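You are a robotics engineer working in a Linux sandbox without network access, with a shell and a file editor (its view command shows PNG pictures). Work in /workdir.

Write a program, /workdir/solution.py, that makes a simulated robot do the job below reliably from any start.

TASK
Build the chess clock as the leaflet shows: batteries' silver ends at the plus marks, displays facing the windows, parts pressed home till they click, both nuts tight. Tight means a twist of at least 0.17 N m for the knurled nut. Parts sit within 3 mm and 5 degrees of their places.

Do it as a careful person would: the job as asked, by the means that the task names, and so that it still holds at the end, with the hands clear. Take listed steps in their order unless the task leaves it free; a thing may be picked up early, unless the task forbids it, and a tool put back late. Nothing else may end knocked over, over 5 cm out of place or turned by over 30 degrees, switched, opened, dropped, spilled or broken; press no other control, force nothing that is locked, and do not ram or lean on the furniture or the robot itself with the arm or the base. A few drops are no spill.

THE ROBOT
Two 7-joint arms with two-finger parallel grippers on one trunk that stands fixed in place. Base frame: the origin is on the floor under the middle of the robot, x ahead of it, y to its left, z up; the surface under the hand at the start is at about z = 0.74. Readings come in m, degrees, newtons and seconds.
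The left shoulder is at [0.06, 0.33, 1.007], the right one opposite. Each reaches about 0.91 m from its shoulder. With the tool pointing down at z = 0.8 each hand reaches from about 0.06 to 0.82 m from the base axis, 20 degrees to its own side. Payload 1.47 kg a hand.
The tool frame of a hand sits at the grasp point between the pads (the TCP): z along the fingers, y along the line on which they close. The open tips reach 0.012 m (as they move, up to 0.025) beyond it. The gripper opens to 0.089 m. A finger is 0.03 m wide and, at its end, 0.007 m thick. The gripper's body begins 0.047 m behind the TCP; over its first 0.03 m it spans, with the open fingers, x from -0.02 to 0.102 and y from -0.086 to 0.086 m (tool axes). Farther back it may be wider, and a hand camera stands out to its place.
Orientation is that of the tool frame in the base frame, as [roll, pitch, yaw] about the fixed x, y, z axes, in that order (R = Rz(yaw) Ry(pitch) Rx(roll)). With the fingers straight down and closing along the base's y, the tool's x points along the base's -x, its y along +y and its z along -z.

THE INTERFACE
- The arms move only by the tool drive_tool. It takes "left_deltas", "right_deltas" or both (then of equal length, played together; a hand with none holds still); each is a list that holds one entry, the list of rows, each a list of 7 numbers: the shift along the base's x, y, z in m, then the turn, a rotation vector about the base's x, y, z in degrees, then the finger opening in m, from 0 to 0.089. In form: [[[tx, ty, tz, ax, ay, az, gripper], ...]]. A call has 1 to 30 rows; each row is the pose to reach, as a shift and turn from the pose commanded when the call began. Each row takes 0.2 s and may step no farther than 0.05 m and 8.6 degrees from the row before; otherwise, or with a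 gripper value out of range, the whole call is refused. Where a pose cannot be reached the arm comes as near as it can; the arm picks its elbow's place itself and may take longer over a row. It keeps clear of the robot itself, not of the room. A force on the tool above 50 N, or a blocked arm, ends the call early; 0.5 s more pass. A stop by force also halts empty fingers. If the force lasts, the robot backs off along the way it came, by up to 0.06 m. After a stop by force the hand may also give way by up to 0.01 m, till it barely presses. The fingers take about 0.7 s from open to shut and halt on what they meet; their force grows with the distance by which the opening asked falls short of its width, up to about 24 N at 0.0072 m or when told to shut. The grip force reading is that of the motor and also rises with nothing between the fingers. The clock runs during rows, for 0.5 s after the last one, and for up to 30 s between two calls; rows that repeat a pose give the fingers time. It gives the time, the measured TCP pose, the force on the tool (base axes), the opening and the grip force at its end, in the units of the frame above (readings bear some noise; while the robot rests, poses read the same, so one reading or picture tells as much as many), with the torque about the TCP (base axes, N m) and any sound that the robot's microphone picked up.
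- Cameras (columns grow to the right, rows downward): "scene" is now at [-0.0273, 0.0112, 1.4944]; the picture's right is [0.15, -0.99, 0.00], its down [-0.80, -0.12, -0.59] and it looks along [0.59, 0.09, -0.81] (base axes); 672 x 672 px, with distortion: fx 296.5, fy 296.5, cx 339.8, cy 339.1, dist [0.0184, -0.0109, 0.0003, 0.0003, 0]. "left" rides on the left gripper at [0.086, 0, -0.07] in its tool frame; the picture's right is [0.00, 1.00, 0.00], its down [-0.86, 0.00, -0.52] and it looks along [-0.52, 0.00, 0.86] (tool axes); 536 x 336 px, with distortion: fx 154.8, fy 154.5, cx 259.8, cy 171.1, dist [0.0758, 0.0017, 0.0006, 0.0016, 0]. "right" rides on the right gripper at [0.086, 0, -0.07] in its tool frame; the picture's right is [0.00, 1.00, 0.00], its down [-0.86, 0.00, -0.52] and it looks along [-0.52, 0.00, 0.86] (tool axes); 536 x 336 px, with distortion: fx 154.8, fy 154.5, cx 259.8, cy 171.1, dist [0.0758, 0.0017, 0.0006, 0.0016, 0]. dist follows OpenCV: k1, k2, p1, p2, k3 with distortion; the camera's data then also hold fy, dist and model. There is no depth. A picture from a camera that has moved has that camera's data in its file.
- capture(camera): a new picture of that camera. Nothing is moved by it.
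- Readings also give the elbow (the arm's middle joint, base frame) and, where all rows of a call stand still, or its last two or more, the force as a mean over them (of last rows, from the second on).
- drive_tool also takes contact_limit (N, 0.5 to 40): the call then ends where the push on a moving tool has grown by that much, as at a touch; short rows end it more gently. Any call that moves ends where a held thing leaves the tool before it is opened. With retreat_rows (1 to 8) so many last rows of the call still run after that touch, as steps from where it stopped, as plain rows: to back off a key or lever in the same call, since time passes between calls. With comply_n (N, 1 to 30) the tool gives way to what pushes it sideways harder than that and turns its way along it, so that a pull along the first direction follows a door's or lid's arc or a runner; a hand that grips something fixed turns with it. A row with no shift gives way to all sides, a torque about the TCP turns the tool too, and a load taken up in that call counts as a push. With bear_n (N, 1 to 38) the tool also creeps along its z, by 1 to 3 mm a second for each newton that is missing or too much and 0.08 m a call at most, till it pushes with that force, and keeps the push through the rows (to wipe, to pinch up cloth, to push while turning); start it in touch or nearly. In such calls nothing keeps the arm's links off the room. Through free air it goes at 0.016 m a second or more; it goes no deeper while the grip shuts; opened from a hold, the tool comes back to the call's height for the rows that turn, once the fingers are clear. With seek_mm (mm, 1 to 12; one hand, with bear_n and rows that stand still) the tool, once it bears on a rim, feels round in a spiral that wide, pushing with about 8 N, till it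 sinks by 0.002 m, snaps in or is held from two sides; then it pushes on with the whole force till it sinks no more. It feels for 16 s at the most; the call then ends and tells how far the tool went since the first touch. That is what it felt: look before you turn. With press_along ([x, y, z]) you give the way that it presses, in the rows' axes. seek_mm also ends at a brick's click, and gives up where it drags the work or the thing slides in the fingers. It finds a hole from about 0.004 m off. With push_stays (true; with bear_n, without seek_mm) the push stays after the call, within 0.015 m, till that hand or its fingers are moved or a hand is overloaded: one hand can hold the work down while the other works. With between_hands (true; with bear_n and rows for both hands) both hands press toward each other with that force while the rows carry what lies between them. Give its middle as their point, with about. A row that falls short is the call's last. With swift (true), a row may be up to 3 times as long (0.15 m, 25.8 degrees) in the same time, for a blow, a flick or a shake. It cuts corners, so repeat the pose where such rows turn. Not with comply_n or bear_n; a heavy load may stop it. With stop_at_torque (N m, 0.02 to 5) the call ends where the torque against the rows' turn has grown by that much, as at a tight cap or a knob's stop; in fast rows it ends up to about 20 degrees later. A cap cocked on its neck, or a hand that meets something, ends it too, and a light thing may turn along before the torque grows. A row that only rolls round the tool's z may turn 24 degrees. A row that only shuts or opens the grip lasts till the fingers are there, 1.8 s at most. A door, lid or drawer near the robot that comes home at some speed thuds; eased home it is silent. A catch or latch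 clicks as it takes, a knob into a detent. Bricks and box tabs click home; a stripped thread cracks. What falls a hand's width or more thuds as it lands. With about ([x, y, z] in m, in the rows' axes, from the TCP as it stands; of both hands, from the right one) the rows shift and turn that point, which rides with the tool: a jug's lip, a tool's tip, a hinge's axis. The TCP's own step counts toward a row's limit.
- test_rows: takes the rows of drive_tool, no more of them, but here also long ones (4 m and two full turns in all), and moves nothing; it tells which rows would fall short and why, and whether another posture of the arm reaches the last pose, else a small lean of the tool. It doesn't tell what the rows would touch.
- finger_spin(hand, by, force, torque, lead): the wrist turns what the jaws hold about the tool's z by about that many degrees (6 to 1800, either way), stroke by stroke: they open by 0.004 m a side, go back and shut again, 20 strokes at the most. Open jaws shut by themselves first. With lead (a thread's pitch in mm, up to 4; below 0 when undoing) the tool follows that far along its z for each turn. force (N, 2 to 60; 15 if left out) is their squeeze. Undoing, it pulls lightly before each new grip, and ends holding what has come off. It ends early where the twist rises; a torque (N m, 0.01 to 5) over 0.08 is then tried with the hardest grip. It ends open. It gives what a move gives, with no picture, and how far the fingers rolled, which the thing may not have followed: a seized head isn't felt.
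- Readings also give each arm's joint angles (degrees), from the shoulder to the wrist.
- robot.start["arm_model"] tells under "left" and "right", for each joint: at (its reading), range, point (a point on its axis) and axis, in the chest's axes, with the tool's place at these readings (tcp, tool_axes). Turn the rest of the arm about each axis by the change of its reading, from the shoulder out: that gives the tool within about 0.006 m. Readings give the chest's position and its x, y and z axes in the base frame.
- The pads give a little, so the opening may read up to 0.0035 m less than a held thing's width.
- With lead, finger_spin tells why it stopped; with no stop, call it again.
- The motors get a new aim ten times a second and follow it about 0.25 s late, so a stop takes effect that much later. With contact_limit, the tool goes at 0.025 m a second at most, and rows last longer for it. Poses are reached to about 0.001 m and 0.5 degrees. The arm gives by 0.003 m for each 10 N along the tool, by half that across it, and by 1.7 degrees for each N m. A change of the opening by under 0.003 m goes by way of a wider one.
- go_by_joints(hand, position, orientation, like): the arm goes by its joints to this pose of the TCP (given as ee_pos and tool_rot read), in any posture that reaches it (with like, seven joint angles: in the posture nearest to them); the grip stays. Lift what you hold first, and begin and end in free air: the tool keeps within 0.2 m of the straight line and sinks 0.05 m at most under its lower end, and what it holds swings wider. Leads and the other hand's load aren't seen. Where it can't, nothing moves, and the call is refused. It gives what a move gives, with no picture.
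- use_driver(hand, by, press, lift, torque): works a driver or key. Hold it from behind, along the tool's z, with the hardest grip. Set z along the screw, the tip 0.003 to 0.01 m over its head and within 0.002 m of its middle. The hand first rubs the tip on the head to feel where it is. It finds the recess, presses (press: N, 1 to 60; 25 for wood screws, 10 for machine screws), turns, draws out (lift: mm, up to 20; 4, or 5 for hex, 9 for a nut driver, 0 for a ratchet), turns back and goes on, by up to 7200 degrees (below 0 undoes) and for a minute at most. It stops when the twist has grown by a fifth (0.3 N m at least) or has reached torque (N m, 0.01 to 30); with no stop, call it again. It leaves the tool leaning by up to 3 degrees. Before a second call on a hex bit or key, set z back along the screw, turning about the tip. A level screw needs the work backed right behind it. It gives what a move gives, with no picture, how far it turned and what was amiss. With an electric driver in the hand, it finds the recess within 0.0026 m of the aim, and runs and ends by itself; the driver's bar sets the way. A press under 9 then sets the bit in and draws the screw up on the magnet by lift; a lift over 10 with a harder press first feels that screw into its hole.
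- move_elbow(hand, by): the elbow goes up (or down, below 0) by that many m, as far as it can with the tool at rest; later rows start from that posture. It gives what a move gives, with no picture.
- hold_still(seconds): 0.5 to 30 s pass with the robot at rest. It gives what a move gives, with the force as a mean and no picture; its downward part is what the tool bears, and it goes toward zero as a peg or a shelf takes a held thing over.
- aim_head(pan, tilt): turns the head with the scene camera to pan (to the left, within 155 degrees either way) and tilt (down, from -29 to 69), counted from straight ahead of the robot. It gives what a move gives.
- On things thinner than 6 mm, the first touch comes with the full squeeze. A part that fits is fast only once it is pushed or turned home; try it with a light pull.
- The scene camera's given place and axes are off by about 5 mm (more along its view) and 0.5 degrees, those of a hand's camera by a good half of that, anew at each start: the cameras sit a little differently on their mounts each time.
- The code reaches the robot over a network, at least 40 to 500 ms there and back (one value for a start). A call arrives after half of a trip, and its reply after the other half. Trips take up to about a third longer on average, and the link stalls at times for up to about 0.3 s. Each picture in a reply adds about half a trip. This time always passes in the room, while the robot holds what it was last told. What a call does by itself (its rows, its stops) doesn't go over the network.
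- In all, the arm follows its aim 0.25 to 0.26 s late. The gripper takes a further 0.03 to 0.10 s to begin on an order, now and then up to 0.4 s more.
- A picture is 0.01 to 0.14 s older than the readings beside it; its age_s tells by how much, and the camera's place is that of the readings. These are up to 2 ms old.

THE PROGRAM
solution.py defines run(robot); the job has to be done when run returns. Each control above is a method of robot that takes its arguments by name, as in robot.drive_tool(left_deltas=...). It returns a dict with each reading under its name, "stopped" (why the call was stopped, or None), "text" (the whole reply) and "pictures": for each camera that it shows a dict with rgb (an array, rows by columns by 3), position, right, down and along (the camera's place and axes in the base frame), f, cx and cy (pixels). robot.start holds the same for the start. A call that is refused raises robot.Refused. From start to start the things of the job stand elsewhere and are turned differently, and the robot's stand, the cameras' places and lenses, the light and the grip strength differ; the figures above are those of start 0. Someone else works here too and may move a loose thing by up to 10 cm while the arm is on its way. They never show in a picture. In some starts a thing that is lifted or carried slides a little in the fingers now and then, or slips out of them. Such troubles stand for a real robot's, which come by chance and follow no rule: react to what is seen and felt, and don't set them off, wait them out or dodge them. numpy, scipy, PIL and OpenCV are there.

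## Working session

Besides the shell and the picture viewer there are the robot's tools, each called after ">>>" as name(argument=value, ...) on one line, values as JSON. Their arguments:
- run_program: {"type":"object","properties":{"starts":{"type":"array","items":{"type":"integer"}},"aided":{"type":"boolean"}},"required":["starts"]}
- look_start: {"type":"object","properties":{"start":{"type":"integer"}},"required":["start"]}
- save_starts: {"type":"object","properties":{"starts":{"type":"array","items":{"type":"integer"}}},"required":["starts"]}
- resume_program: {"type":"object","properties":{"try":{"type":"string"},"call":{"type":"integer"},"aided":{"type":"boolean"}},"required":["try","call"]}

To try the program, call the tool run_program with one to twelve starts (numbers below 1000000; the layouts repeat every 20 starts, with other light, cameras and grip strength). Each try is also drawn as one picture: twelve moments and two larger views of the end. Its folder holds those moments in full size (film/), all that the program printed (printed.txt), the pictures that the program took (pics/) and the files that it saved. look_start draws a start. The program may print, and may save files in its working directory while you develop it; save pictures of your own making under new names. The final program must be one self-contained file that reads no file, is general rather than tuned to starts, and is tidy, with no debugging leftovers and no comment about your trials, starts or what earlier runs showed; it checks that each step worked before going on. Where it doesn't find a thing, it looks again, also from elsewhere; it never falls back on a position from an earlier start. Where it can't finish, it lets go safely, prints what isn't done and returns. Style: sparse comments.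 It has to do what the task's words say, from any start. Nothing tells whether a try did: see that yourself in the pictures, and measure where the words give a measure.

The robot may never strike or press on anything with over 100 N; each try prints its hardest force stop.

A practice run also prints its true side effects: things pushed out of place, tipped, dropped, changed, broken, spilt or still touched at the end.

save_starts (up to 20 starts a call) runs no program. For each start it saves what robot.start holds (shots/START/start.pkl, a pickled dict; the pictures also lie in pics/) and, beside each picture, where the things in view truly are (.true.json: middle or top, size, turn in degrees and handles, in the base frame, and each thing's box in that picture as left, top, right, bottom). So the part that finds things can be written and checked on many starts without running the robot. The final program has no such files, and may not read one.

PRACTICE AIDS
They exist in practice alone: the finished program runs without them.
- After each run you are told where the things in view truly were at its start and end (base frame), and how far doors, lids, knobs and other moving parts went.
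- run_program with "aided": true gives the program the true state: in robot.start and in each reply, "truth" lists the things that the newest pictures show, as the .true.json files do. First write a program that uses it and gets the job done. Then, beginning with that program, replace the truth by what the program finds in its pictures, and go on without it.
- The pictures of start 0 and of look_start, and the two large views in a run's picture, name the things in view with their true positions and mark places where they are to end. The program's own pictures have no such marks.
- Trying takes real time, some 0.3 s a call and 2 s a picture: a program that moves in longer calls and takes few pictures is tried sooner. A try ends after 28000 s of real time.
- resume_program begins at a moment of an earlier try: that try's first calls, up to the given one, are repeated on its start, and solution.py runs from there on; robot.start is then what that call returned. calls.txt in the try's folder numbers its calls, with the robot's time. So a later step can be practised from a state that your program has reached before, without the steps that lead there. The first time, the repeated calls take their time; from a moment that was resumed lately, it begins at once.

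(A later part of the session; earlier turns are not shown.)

>>> run_program(starts=[104,2001,2010,2017,1071,1074,1075,1076,1078,1082,1086,1100])

```text
start 104: the program ran to its end; ended at 1855 s after 651 calls; force stops 0; side effects: none; picture: runs/037_start104/film.png
truly, at the start (base frame, m): window panel middle [0.603, 0.34, 0.769], turned -128.0 degrees; long panel middle [0.642, 0.309, 0.769], turned -128.0 degrees; short panel middle [0.595, 0.411, 0.769], turned -128.0 degrees; short panel middle [0.531, 0.33, 0.769], turned -128.0 degrees; top panel middle [0.549, -0.284, 0.749], turned -176.0 degrees; timer module middle [0.453, 0.194, 0.747], turned -83.0 degrees; buzzer middle [0.485, -0.033, 0.748], turned 95.0 degrees; battery middle [0.38, 0.569, 0.747], turned 25.0 degrees; display module middle [0.391, 0.309, 0.762], turned -89.0 degrees; battery middle [0.328, 0.275, 0.747], turned -51.0 degrees; display module middle [0.392, 0.223, 0.762], turned -89.0 degrees; knurled nut middle [0.376, -0.043, 0.746], turned -54.0 degrees; knurled nut middle [0.477, -0.074, 0.746], turned 57.0 degrees; large button middle [0.617, -0.08, 0.748], turned 128.0 degrees; large button middle [0.572, -0.135, 0.748], turned -77.0 degrees; small button middle [0.45, 0.123, 0.748], turned 20.0 degrees
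truly, at the end (base frame, m): window panel middle [0.497, 0.101, 0.775], turned 90.0 degrees; long panel middle [0.575, 0.1, 0.775], turned 90.0 degrees; short panel middle [0.536, 0.015, 0.775], turned 180.0 degrees; top panel middle [0.536, 0.101, 0.809], turned -90.0 degrees; display module middle [0.506, 0.056, 0.772], turned -90.0 degrees; display module middle [0.506, 0.144, 0.771], turned -90.0 degrees; knurled nut middle [0.576, 0.188, 0.811], turned -67.0 degrees; knurled nut middle [0.576, 0.014, 0.811], turned 24.0 degrees; large button middle [0.536, 0.153, 0.815], turned 165.0 degrees; large button middle [0.536, 0.049, 0.815], turned -32.0 degrees; small button middle [0.506, 0.101, 0.815], turned -154.0 degrees; small button middle [0.566, 0.101, 0.815], turned 122.0 degrees; battery holder middle [0.385, 0.45, 0.743], turned -90.0 degrees; display holder middle [0.391, 0.266, 0.744], turned -88.0 degrees
The buzzer: it has left the fingers.
The timer: it has moved in the fingers.
The display: it has left the fingers.
The nut: it has left the fingers.
The clock is built.

start 2001: the program ran to its end; ended at 1336 s after 504 calls; force stops 0; side effects: none; picture: runs/037_start2001/film.png
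truly, at the start (base frame, m): window panel middle [0.514, 0.148, 0.769], turned -95.0 degrees; long panel middle [0.563, 0.144, 0.769], turned -95.0 degrees; short panel middle [0.469, 0.205, 0.769], turned -95.0 degrees; short panel middle [0.459, 0.101, 0.769], turned -95.0 degrees; top panel middle [0.55, -0.535, 0.749], turned 76.0 degrees; timer module middle [0.4, -0.155, 0.747], turned -158.0 degrees; buzzer middle [0.362, -0.545, 0.748], turned -42.0 degrees; battery middle [0.318, 0.002, 0.747], turned 11.0 degrees; display module middle [0.363, 0.159, 0.762], turned -97.0 degrees; battery middle [0.398, 0.241, 0.747], turned -35.0 degrees; display module middle [0.352, 0.074, 0.762], turned -97.0 degrees; knurled nut middle [0.447, -0.316, 0.746], turned 159.0 degrees; knurled nut middle [0.403, -0.425, 0.746], turned -64.0 degrees; large button middle [0.41, -0.257, 0.748], turned -70.0 degrees; large button middle [0.328, -0.197, 0.748], turned 125.0 degrees; small button middle [0.593, -0.223, 0.748], turned 136.0 degrees
truly, at the end (base frame, m): window panel middle [0.445, -0.1, 0.775], turned -93.0 degrees; long panel middle [0.523, -0.105, 0.775], turned -93.0 degrees; short panel middle [0.48, -0.187, 0.775], turned -3.0 degrees; short panel middle [0.489, -0.016, 0.775], turned -3.0 degrees; top panel middle [0.485, -0.102, 0.809], turned -93.0 degrees; timer module middle [0.483, -0.116, 0.76], turned -93.0 degrees; buzzer middle [0.485, -0.078, 0.761], turned 86.0 degrees; battery middle [0.509, -0.145, 0.759], turned -93.0 degrees; display module middle [0.451, -0.144, 0.771], turned -93.0 degrees; battery middle [0.514, -0.062, 0.759], turned -94.0 degrees; display module middle [0.456, -0.057, 0.771], turned -93.0 degrees; knurled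 nut middle [0.519, -0.191, 0.811], turned 161.0 degrees; knurled nut middle [0.529, -0.017, 0.811], turned -106.0 degrees; large button middle [0.487, -0.05, 0.815], turned -28.0 degrees; large button middle [0.481, -0.154, 0.815], turned 152.0 degrees; small button middle [0.454, -0.1, 0.815], turned -167.0 degrees
The clock is built.

start 2010: the program ran to its end; ended at 1491 s after 557 calls; force stops 0; side effects: none; picture: runs/037_start2010/film.png
truly, at the start (base frame, m): window panel middle [0.533, 0.283, 0.769], turned -89.0 degrees; long panel middle [0.583, 0.284, 0.769], turned -89.0 degrees; short panel middle [0.482, 0.334, 0.769], turned -89.0 degrees; short panel middle [0.485, 0.23, 0.769], turned -89.0 degrees; top panel middle [0.611, -0.23, 0.749], turned 92.0 degrees; timer module middle [0.689, 0.024, 0.747], turned 0.0 degrees; buzzer middle [0.323, 0.232, 0.748], turned 46.0 degrees; battery middle [0.574, 0.431, 0.747], turned -36.0 degrees; display module middle [0.384, 0.286, 0.762], turned -87.0 degrees; battery middle [0.692, 0.182, 0.747], turned -123.0 degrees; display module middle [0.388, 0.2, 0.762], turned -87.0 degrees; knurled nut middle [0.376, -0.097, 0.746], turned -60.0 degrees; knurled nut middle [0.484, -0.247, 0.746], turned -126.0 degrees; large button middle [0.39, 0.078, 0.748], turned 15.0 degrees; large button middle [0.565, -0.374, 0.748], turned -142.0 degrees; small button middle [0.732, -0.006, 0.748], turned 168.0 degrees
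truly, at the end (base frame, m): window panel middle [0.498, 0.051, 0.775], turned -91.0 degrees; short panel middle [0.536, -0.036, 0.775], turned -1.0 degrees; top panel middle [0.537, 0.05, 0.809], turned -90.0 degrees; display module middle [0.507, 0.006, 0.771], turned -91.0 degrees; display module middle [0.508, 0.095, 0.771], turned -91.0 degrees; knurled nut middle [0.579, 0.136, 0.811], turned -163.0 degrees; knurled nut middle [0.576, -0.038, 0.811], turned -105.0 degrees; large button middle [0.538, 0.102, 0.815], turned -16.0 degrees; large button middle [0.537, -0.002, 0.815], turned -86.0 degrees; small button middle [0.507, 0.05, 0.815], turned -42.0 degrees; small button middle [0.567, 0.05, 0.815], turned -168.0 degrees; battery holder middle [0.385, 0.4, 0.743], turned -90.0 degrees; display holder middle [0.386, 0.243, 0.744], turned -87.0 degrees; panel rack middle [0.533, 0.283, 0.748], turned -89.0 degrees
The timer: it has left the fingers.
The clock is built.

start 2017: the program ran to its end; ended at 1306 s after 492 calls; force stops 0; side effects: none; picture: runs/037_start2017/film.png
truly, at the start (base frame, m): window panel middle [0.614, 0.172, 0.769], turned -96.0 degrees; long panel middle [0.664, 0.166, 0.769], turned -96.0 degrees; short panel middle [0.57, 0.229, 0.769], turned -96.0 degrees; short panel middle [0.559, 0.126, 0.769], turned -96.0 degrees; top panel middle [0.662, -0.447, 0.749], turned 153.0 degrees; timer module middle [0.479, -0.02, 0.747], turned 101.0 degrees; buzzer middle [0.572, -0.236, 0.748], turned -120.0 degrees; battery middle [0.418, -0.078, 0.747], turned -95.0 degrees; display module middle [0.446, 0.137, 0.762], turned -70.0 degrees; battery middle [0.418, 0.223, 0.747], turned 113.0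 degrees; display module middle [0.476, 0.057, 0.762], turned -70.0 degrees; knurled nut middle [0.508, -0.276, 0.746], turned 75.0 degrees; knurled nut middle [0.438, -0.379, 0.746], turned -166.0 degrees; large button middle [0.466, -0.135, 0.748], turned 106.0 degrees; large button middle [0.51, -0.49, 0.748], turned -169.0 degrees; small button middle [0.445, -0.426, 0.748], turned -127.0 degrees
truly, at the end (base frame, m): window panel middle [0.546, -0.05, 0.775], turned -91.0 degrees; long panel middle [0.624, -0.051, 0.775], turned -91.0 degrees; short panel middle [0.582, -0.137, 0.775], turned -1.0 degrees; short panel middle [0.586, 0.036, 0.775], turned -1.0 degrees; top panel middle [0.586, -0.05, 0.809], turned -91.0 degrees; timer module middle [0.584, -0.065, 0.76], turned 89.0 degrees; buzzer middle [0.585, -0.026, 0.761], turned -1.0 degrees; battery middle [0.613, -0.009, 0.759], turned -91.0 degrees; display module middle [0.554, -0.094, 0.771], turned -91.0 degrees; battery middle [0.611, -0.093, 0.759], turned -91.0 degrees; display module middle [0.556, -0.006, 0.771], turned -91.0 degrees; knurled nut middle [0.623, -0.138, 0.811], turned 70.0 degrees; knurled nut middle [0.626, 0.036, 0.811], turned 166.0 degrees; large button middle [0.586, 0.002, 0.815], turned 135.0 degrees; large button middle [0.584, -0.102, 0.815], turned -95.0 degrees; small button middle [0.555, -0.05, 0.815], turned -113.0 degrees
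The clock is built.

start 1071: the program ran to its end; ended at 2304 s after 757 calls; force stops 0; side effects: none; picture: runs/037_start1071/film.png
truly, at the start (base frame, m): window panel middle [0.51, 0.269, 0.769], turned -99.0 degrees; long panel middle [0.56, 0.261, 0.769], turned -99.0 degrees; short panel middle [0.469, 0.328, 0.769], turned -99.0 degrees; short panel middle [0.453, 0.226, 0.769], turned -99.0 degrees; top panel middle [0.69, -0.319, 0.749], turned 93.0 degrees; timer module middle [0.285, -0.021, 0.747], turned 82.0 degrees; buzzer middle [0.562, -0.112, 0.748], turned 18.0 degrees; battery middle [0.529, 0.115, 0.747], turned -165.0 degrees; display module middle [0.321, 0.144, 0.762], turned -85.0 degrees; battery middle [0.445, 0.086, 0.747], turned -161.0 degrees; display module middle [0.329, 0.059, 0.762], turned -85.0 degrees; knurled nut middle [0.359, -0.235, 0.746], turned -129.0 degrees; knurled nut middle [0.336, -0.532, 0.746], turned 94.0 degrees; large button middle [0.396, -0.085, 0.748], turned -145.0 degrees; large button middle [0.568, -0.178, 0.748], turned 168.0 degrees; small button middle [0.469, -0.227, 0.748], turned 84.0 degrees
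truly, at the end (base frame, m): window panel middle [0.51, 0.27, 0.769], turned -99.0 degrees; long panel middle [0.542, 0.265, 0.758], turned -99.0 degrees; short panel middle [0.469, 0.328, 0.769], turned -99.0 degrees; short panel middle [0.453, 0.226, 0.769], turned -99.0 degrees; top panel middle [0.69, -0.319, 0.749], turned 93.0 degrees; timer module middle [0.485, -0.06, 0.759], turned 91.0 degrees; buzzer middle [0.484, -0.023, 0.761], turned 1.0 degrees; battery middle [0.512, -0.004, 0.759], turned -90.0 degrees; display module middle [0.455, -0.092, 0.771], turned -89.0 degrees; battery middle [0.513, -0.088, 0.759], turned -90.0 degrees; display module middle [0.454, -0.004, 0.771], turned -89.0 degrees; knurled nut middle [0.359, -0.235, 0.746], turned -129.0 degrees; knurled nut middle [0.336, -0.532, 0.746], turned 94.0 degrees; large button middle [0.396, -0.085, 0.748], turned -145.0 degrees; large button middle [0.568, -0.178, 0.748], turned 168.0 degrees; small button middle [0.469, -0.227, 0.748], turned 84.0 degrees
The long panel: it has left the fingers.
The long panel: the fingers did not close on it.
The long panel: the fingers did not close on it.
The long panel: the fingers did not close on it.
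The long panel: the fingers did not close on it.
The long panel: the fingers did not close on it.
The long panel: the fingers did not close on it.
Stopped at the long panel: too many attempts have failed. Not fitted: long panel, window panel, short panel, short panel, top panel, nut, nut, white button, black button, yellow button, red button

start 1074: the program ran to its end; ended at 1578 s after 580 calls; force stops 0; side effects: none; picture: runs/037_start1074/film.png
truly, at the start (base frame, m): window panel middle [0.572, 0.259, 0.769], turned -98.0 degrees; long panel middle [0.622, 0.252, 0.769], turned -98.0 degrees; short panel middle [0.53, 0.317, 0.769], turned -98.0 degrees; short panel middle [0.516, 0.214, 0.769], turned -98.0 degrees; top panel middle [0.66, -0.193, 0.749], turned -90.0 degrees; timer module middle [0.335, 0.017, 0.747], turned -94.0 degrees; buzzer middle [0.46, -0.302, 0.748], turned 41.0 degrees; battery middle [0.412, -0.031, 0.747], turned -101.0 degrees; display module middle [0.391, 0.184, 0.762], turned -90.0 degrees; battery middle [0.447, 0.267, 0.747], turned -102.0 degrees; display module middle [0.391, 0.098, 0.762], turned -90.0 degrees; knurled nut middle [0.47, -0.235, 0.746], turned 111.0 degrees; knurled nut middle [0.548, -0.331, 0.746], turned -2.0 degrees; large button middle [0.46, -0.142, 0.748], turned -35.0 degrees; large button middle [0.403, -0.365, 0.748], turned 92.0 degrees; small button middle [0.578, -0.369, 0.748], turned 179.0 degrees
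truly, at the end (base frame, m): window panel middle [0.497, 0.0, 0.775], turned 89.0 degrees; long panel middle [0.576, -0.002, 0.775], turned 89.0 degrees; short panel middle [0.536, -0.086, 0.775], turned 179.0 degrees; short panel middle [0.538, 0.086, 0.775], turned -1.0 degrees; top panel middle [0.537, 0.0, 0.809], turned -91.0 degrees; timer module middle [0.536, -0.014, 0.759], turned -91.0 degrees; buzzer middle [0.537, 0.024, 0.761], turned 179.0 degrees; battery middle [0.563, -0.042, 0.759], turned -91.0 degrees; display module middle [0.506, -0.043, 0.772], turned -91.0 degrees; battery middle [0.565, 0.042, 0.759], turned -91.0 degrees; display module middle [0.507, 0.044, 0.771], turned -91.0 degrees; knurled nut middle [0.578, 0.086, 0.811], turned 40.0 degrees; knurled nut middle [0.575, -0.088, 0.811], turned 30.0 degrees; large button middle [0.537, 0.052, 0.815], turned -5.0 degrees; large button middle [0.536, -0.052, 0.815], turned 151.0 degrees; small button middle [0.506, 0.0, 0.815], turned 178.0 degrees
The timer: it is not between the fingers.
The timer: it is not where it was.
The battery: it is not between the fingers.
The top panel: it has left the fingers.
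The clock is built.

start 1075: the program ran to its end; ended at 1450 s after 531 calls; force stops 0; side effects: none; picture: runs/037_start1075/film.png
truly, at the start (base frame, m): window panel middle [0.489, 0.19, 0.769], turned -72.0 degrees; long panel middle [0.536, 0.206, 0.769], turned -72.0 degrees; short panel middle [0.425, 0.224, 0.769], turned -72.0 degrees; short panel middle [0.458, 0.125, 0.769], turned -72.0 degrees; top panel middle [0.609, -0.201, 0.749], turned 89.0 degrees; timer module middle [0.372, -0.103, 0.747], turned 82.0 degrees; buzzer middle [0.613, -0.429, 0.748], turned -3.0 degrees; battery middle [0.535, 0.38, 0.747], turned 109.0 degrees; display module middle [0.344, 0.166, 0.762], turned -88.0 degrees; battery middle [0.326, -0.002, 0.747], turned -51.0 degrees; display module middle [0.347, 0.08, 0.762], turned -88.0 degrees; knurled nut middle [0.351, -0.343, 0.746], turned 161.0 degrees; knurled nut middle [0.305, -0.345, 0.746], turned 9.0 degrees; large button middle [0.619, -0.341, 0.748], turned 111.0 degrees; large button middle [0.494, -0.354, 0.748], turned -159.0 degrees; small button middle [0.301, -0.185, 0.748], turned 98.0 degrees
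truly, at the end (base frame, m): window panel middle [0.444, -0.047, 0.775], turned -91.0 degrees; long panel middle [0.522, -0.048, 0.775], turned -91.0 degrees; short panel middle [0.482, -0.134, 0.775], turned -1.0 degrees; short panel middle [0.485, 0.037, 0.775], turned -1.0 degrees; top panel middle [0.483, -0.048, 0.809], turned -91.0 degrees; timer module middle [0.483, -0.062, 0.759], turned 89.0 degrees; buzzer middle [0.483, -0.024, 0.761], turned 89.0 degrees; battery middle [0.51, -0.091, 0.759], turned -91.0 degrees; display module middle [0.452, -0.092, 0.771], turned -92.0 degrees; battery middle [0.511, -0.007, 0.759], turned -91.0 degrees; display module middle [0.453, -0.004, 0.771], turned -91.0 degrees; knurled nut middle [0.521, -0.136, 0.811], turned 159.0 degrees; knurled nut middle [0.524, 0.038, 0.811], turned -46.0 degrees; large button middle [0.484, 0.004, 0.815], turned -177.0 degrees; large button middle [0.482, -0.1, 0.815], turned -99.0 degrees; small button middle [0.453, -0.048, 0.815], turned 66.0 degrees
The timer: it is not between the fingers.
The timer: it is not where it was.
The clock is built.

start 1076: the program ran to its end; ended at 1802 s after 632 calls; force stops 0; side effects: none; picture: runs/037_start1076/film.png
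truly, at the start (base frame, m): window panel middle [0.613, 0.314, 0.769], turned -108.0 degrees; long panel middle [0.661, 0.299, 0.769], turned -108.0 degrees; short panel middle [0.581, 0.379, 0.769], turned -108.0 degrees; short panel middle [0.55, 0.28, 0.769], turned -108.0 degrees; top panel middle [0.638, -0.184, 0.749], turned -112.0 degrees; timer module middle [0.707, 0.11, 0.747], turned -151.0 degrees; buzzer middle [0.53, -0.455, 0.748], turned 172.0 degrees; battery middle [0.383, 0.231, 0.747], turned -87.0 degrees; display module middle [0.453, 0.222, 0.762], turned -72.0 degrees; battery middle [0.441, 0.462, 0.747], turned -12.0 degrees; display module middle [0.479, 0.14, 0.762], turned -72.0 degrees; knurled nut middle [0.373, -0.251, 0.746], turned 1.0 degrees; knurled nut middle [0.439, -0.148, 0.746], turned -12.0 degrees; large button middle [0.448, -0.29, 0.748], turned -134.0 degrees; large button middle [0.518, -0.113, 0.748], turned -124.0 degrees; small button middle [0.511, -0.061, 0.748], turned -28.0 degrees
truly, at the end (base frame, m): window panel middle [0.544, 0.048, 0.775], turned 93.0 degrees; short panel middle [0.587, -0.036, 0.775], turned -177.0 degrees; top panel middle [0.583, 0.049, 0.809], turned -87.0 degrees; display module middle [0.555, 0.004, 0.771], turned -87.0 degrees; display module middle [0.55, 0.092, 0.771], turned -87.0 degrees; knurled nut middle [0.626, -0.036, 0.811], turned 20.0 degrees; knurled nut middle [0.618, 0.138, 0.811], turned 157.0 degrees; large button middle [0.58, 0.101, 0.815], turned -72.0 degrees; large button middle [0.585, -0.003, 0.815], turned -122.0 degrees; small button middle [0.552, 0.048, 0.815], turned -25.0 degrees; small button middle [0.612, 0.051, 0.815], turned 74.0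 degrees; battery holder middle [0.435, 0.4, 0.743], turned -90.0 degrees
The buzzer: it is not between the fingers.
The buzzer: it is not where it was.
The yellow button: it is not where it was.
The clock is built.

start 1078: the program ran to its end; ended at 1331 s after 478 calls; force stops 0; side effects: none; picture: runs/037_start1078/film.png
truly, at the start (base frame, m): window panel middle [0.638, 0.16, 0.769], turned -74.0 degrees; long panel middle [0.686, 0.174, 0.769], turned -74.0 degrees; short panel middle [0.576, 0.196, 0.769], turned -74.0 degrees; short panel middle [0.605, 0.096, 0.769], turned -74.0 degrees; top panel middle [0.377, -0.308, 0.749], turned -86.0 degrees; timer module middle [0.376, -0.042, 0.747], turned 120.0 degrees; buzzer middle [0.434, -0.44, 0.748], turned -125.0 degrees; battery middle [0.506, 0.085, 0.747], turned -3.0 degrees; display module middle [0.418, 0.142, 0.762], turned -86.0 degrees; battery middle [0.392, -0.143, 0.747], turned 131.0 degrees; display module middle [0.425, 0.056, 0.762], turned -86.0 degrees; knurled nut middle [0.496, -0.315, 0.746], turned -50.0 degrees; knurled nut middle [0.367, -0.537, 0.746], turned 77.0 degrees; large button middle [0.649, -0.467, 0.748], turned 47.0 degrees; large button middle [0.754, -0.374, 0.748], turned 40.0 degrees; small button middle [0.613, -0.004, 0.748], turned -137.0 degrees
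truly, at the end (base frame, m): window panel middle [0.497, -0.098, 0.775], turned -91.0 degrees; short panel middle [0.535, -0.184, 0.775], turned -1.0 degrees; top panel middle [0.537, -0.098, 0.809], turned -91.0 degrees; display module middle [0.506, -0.142, 0.771], turned -91.0 degrees; display module middle [0.507, -0.055, 0.772], turned -91.0 degrees; knurled nut middle [0.578, -0.012, 0.811], turned -101.0 degrees; knurled nut middle [0.575, -0.186, 0.811], turned 120.0 degrees; large button middle [0.537, -0.047, 0.815], turned 90.0 degrees; large button middle [0.536, -0.151, 0.815], turned 99.0 degrees; small button middle [0.506, -0.098, 0.815], turned -169.0 degrees; small button middle [0.566, -0.099, 0.815], turned 58.0 degrees; battery holder middle [0.385, 0.25, 0.743], turned -90.0 degrees
The red button: it has moved in the fingers.
The clock is built.

start 1082: the program ran to its end; ended at 1371 s after 514 calls; force stops 0; side effects: none; picture: runs/037_start1082/film.png
truly, at the start (base frame, m): window panel middle [0.721, 0.281, 0.769], turned -76.0 degrees; long panel middle [0.77, 0.293, 0.769], turned -76.0 degrees; short panel middle [0.66, 0.32, 0.769], turned -76.0 degrees; short panel middle [0.685, 0.219, 0.769], turned -76.0 degrees; top panel middle [0.802, -0.186, 0.749], turned -4.0 degrees; timer module middle [0.707, -0.086, 0.747], turned 14.0 degrees; buzzer middle [0.73, 0.047, 0.748], turned 133.0 degrees; battery middle [0.498, 0.302, 0.747], turned 160.0 degrees; display module middle [0.469, 0.197, 0.762], turned -83.0 degrees; battery middle [0.513, 0.024, 0.747], turned 118.0 degrees; display module middle [0.479, 0.111, 0.762], turned -83.0 degrees; knurled nut middle [0.457, -0.287, 0.746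], turned -121.0 degrees; knurled nut middle [0.476, -0.358, 0.746], turned -117.0 degrees; large button middle [0.519, -0.109, 0.748], turned 136.0 degrees; large button middle [0.43, -0.111, 0.748], turned -63.0 degrees; small button middle [0.533, -0.43, 0.748], turned 29.0 degrees
truly, at the end (base frame, m): window panel middle [0.725, 0.263, 0.776], turned -76.0 degrees; long panel middle [0.675, 0.05, 0.775], turned -90.0 degrees; short panel middle [0.66, 0.32, 0.769], turned -76.0 degrees; short panel middle [0.685, 0.219, 0.769], turned -76.0 degrees; top panel middle [0.802, -0.186, 0.749], turned -4.0 degrees; timer module middle [0.635, 0.037, 0.759], turned -90.0 degrees; buzzer middle [0.635, 0.075, 0.761], turned 91.0 degrees; battery middle [0.663, 0.093, 0.759], turned -90.0 degrees; display module middle [0.605, 0.006, 0.771], turned -90.0 degrees; battery middle [0.663, 0.009, 0.759], turned -90.0 degrees; display module middle [0.605, 0.094, 0.771], turned -90.0 degrees; knurled nut middle [0.457, -0.287, 0.746], turned -121.0 degrees; knurled nut middle [0.476, -0.358, 0.746], turned -117.0 degrees; large button middle [0.519, -0.109, 0.748], turned 136.0 degrees; large button middle [0.43, -0.111, 0.748], turned -63.0 degrees; small button middle [0.533, -0.43, 0.748], turned 29.0 degrees
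The window panel: it has left the fingers.
The window panel: the fingers did not close on it.
Stopped at the window panel: it is nowhere to be seen. Not fitted: window panel, short panel, short panel, top panel, nut, nut, white button, black button, yellow button, red button

start 1086: the program ran to its end; ended at 1591 s after 520 calls; force stops 0; side effects: none; picture: runs/037_start1086/film.png
truly, at the start (base frame, m): window panel middle [0.734, 0.325, 0.769], turned -93.0 degrees; long panel middle [0.784, 0.323, 0.769], turned -93.0 degrees; short panel middle [0.686, 0.379, 0.769], turned -93.0 degrees; short panel middle [0.681, 0.276, 0.769], turned -93.0 degrees; top panel middle [0.739, -0.226, 0.749], turned 117.0 degrees; timer module middle [0.532, -0.267, 0.747], turned 165.0 degrees; buzzer middle [0.462, -0.387, 0.748], turned 125.0 degrees; battery middle [0.573, 0.548, 0.747], turned -59.0 degrees; display module middle [0.562, 0.3, 0.762], turned -91.0 degrees; battery middle [0.599, 0.429, 0.747], turned 7.0 degrees; display module middle [0.561, 0.214, 0.762], turned -91.0 degrees; knurled nut middle [0.551, -0.133, 0.746], turned 168.0 degrees; knurled nut middle [0.473, -0.201, 0.746], turned -31.0 degrees; large button middle [0.545, -0.05, 0.748], turned 122.0 degrees; large button middle [0.607, -0.197, 0.748], turned 98.0 degrees; small button middle [0.452, -0.006, 0.748], turned 65.0 degrees
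truly, at the end (base frame, m): window panel middle [0.599, 0.052, 0.775], turned 90.0 degrees; short panel middle [0.637, -0.034, 0.775], turned 180.0 degrees; top panel middle [0.638, 0.053, 0.809], turned -90.0 degrees; display module middle [0.607, 0.008, 0.771], turned -91.0 degrees; display module middle [0.608, 0.097, 0.771], turned -90.0 degrees; knurled nut middle [0.678, 0.139, 0.811], turned 152.0 degrees; knurled nut middle [0.677, -0.035, 0.811], turned -13.0 degrees; large button middle [0.638, 0.105, 0.815], turned 77.0 degrees; large button middle [0.637, 0.001, 0.815], turned 139.0 degrees; small button middle [0.608, 0.053, 0.815], turned 20.0 degrees; small button middle [0.668, 0.052, 0.815], turned 154.0 degrees; battery holder middle [0.485, 0.4, 0.743], turned -90.0 degrees
The buzzer: it is not between the fingers.
The buzzer: it is not where it was.
The top panel: it has moved in the fingers.
The clock is built.

start 1100: the program ran to its end; ended at 2101 s after 769 calls; force stops 0; side effects: none; picture: runs/037_start1100/film.png
truly, at the start (base frame, m): window panel middle [0.575, 0.405, 0.769], turned -106.0 degrees; long panel middle [0.623, 0.391, 0.769], turned -106.0 degrees; short panel middle [0.541, 0.469, 0.769], turned -106.0 degrees; short panel middle [0.512, 0.369, 0.769], turned -106.0 degrees; top panel middle [0.553, -0.177, 0.749], turned -131.0 degrees; timer module middle [0.603, -0.319, 0.747], turned -145.0 degrees; buzzer middle [0.41, 0.296, 0.748], turned -109.0 degrees; battery middle [0.399, 0.242, 0.747], turned -91.0 degrees; display module middle [0.332, 0.336, 0.762], turned -96.0 degrees; battery middle [0.414, 0.557, 0.747], turned 112.0 degrees; display module middle [0.323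, 0.251, 0.762], turned -96.0 degrees; knurled nut middle [0.38, -0.126, 0.746], turned -55.0 degrees; knurled nut middle [0.391, -0.344, 0.746], turned 54.0 degrees; large button middle [0.401, 0.084, 0.748], turned 116.0 degrees; large button middle [0.652, 0.122, 0.748], turned -139.0 degrees; small button middle [0.398, 0.014, 0.748], turned 22.0 degrees
truly, at the end (base frame, m): window panel middle [0.444, 0.102, 0.775], turned 91.0 degrees; short panel middle [0.484, 0.016, 0.775], turned -179.0 degrees; top panel middle [0.482, 0.102, 0.809], turned -90.0 degrees; display module middle [0.454, 0.057, 0.771], turned -89.0 degrees; display module middle [0.453, 0.145, 0.771], turned -90.0 degrees; knurled nut middle [0.524, 0.015, 0.811], turned -99.0 degrees; knurled nut middle [0.522, 0.189, 0.811], turned 149.0 degrees; large button middle [0.483, 0.153, 0.815], turned -4.0 degrees; large button middle [0.484, 0.049, 0.815], turned -64.0 degrees; small button middle [0.453, 0.101, 0.815], turned 38.0 degrees; small button middle [0.513, 0.102, 0.815], turned 114.0 degrees; battery holder middle [0.335, 0.45, 0.743], turned -90.0 degrees; display holder middle [0.327, 0.294, 0.744], turned -96.0 degrees; panel rack middle [0.575, 0.405, 0.748], turned -106.0 degrees
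The buzzer: it has left the fingers.
The buzzer: it did not enter.
The nut: it did not go on its stud.
The nut: it did not go on its stud.
The clock is built.
```

```bash
cd /workdir && cmp solution.py ex/final_035.py && echo same
```

```text
same
```

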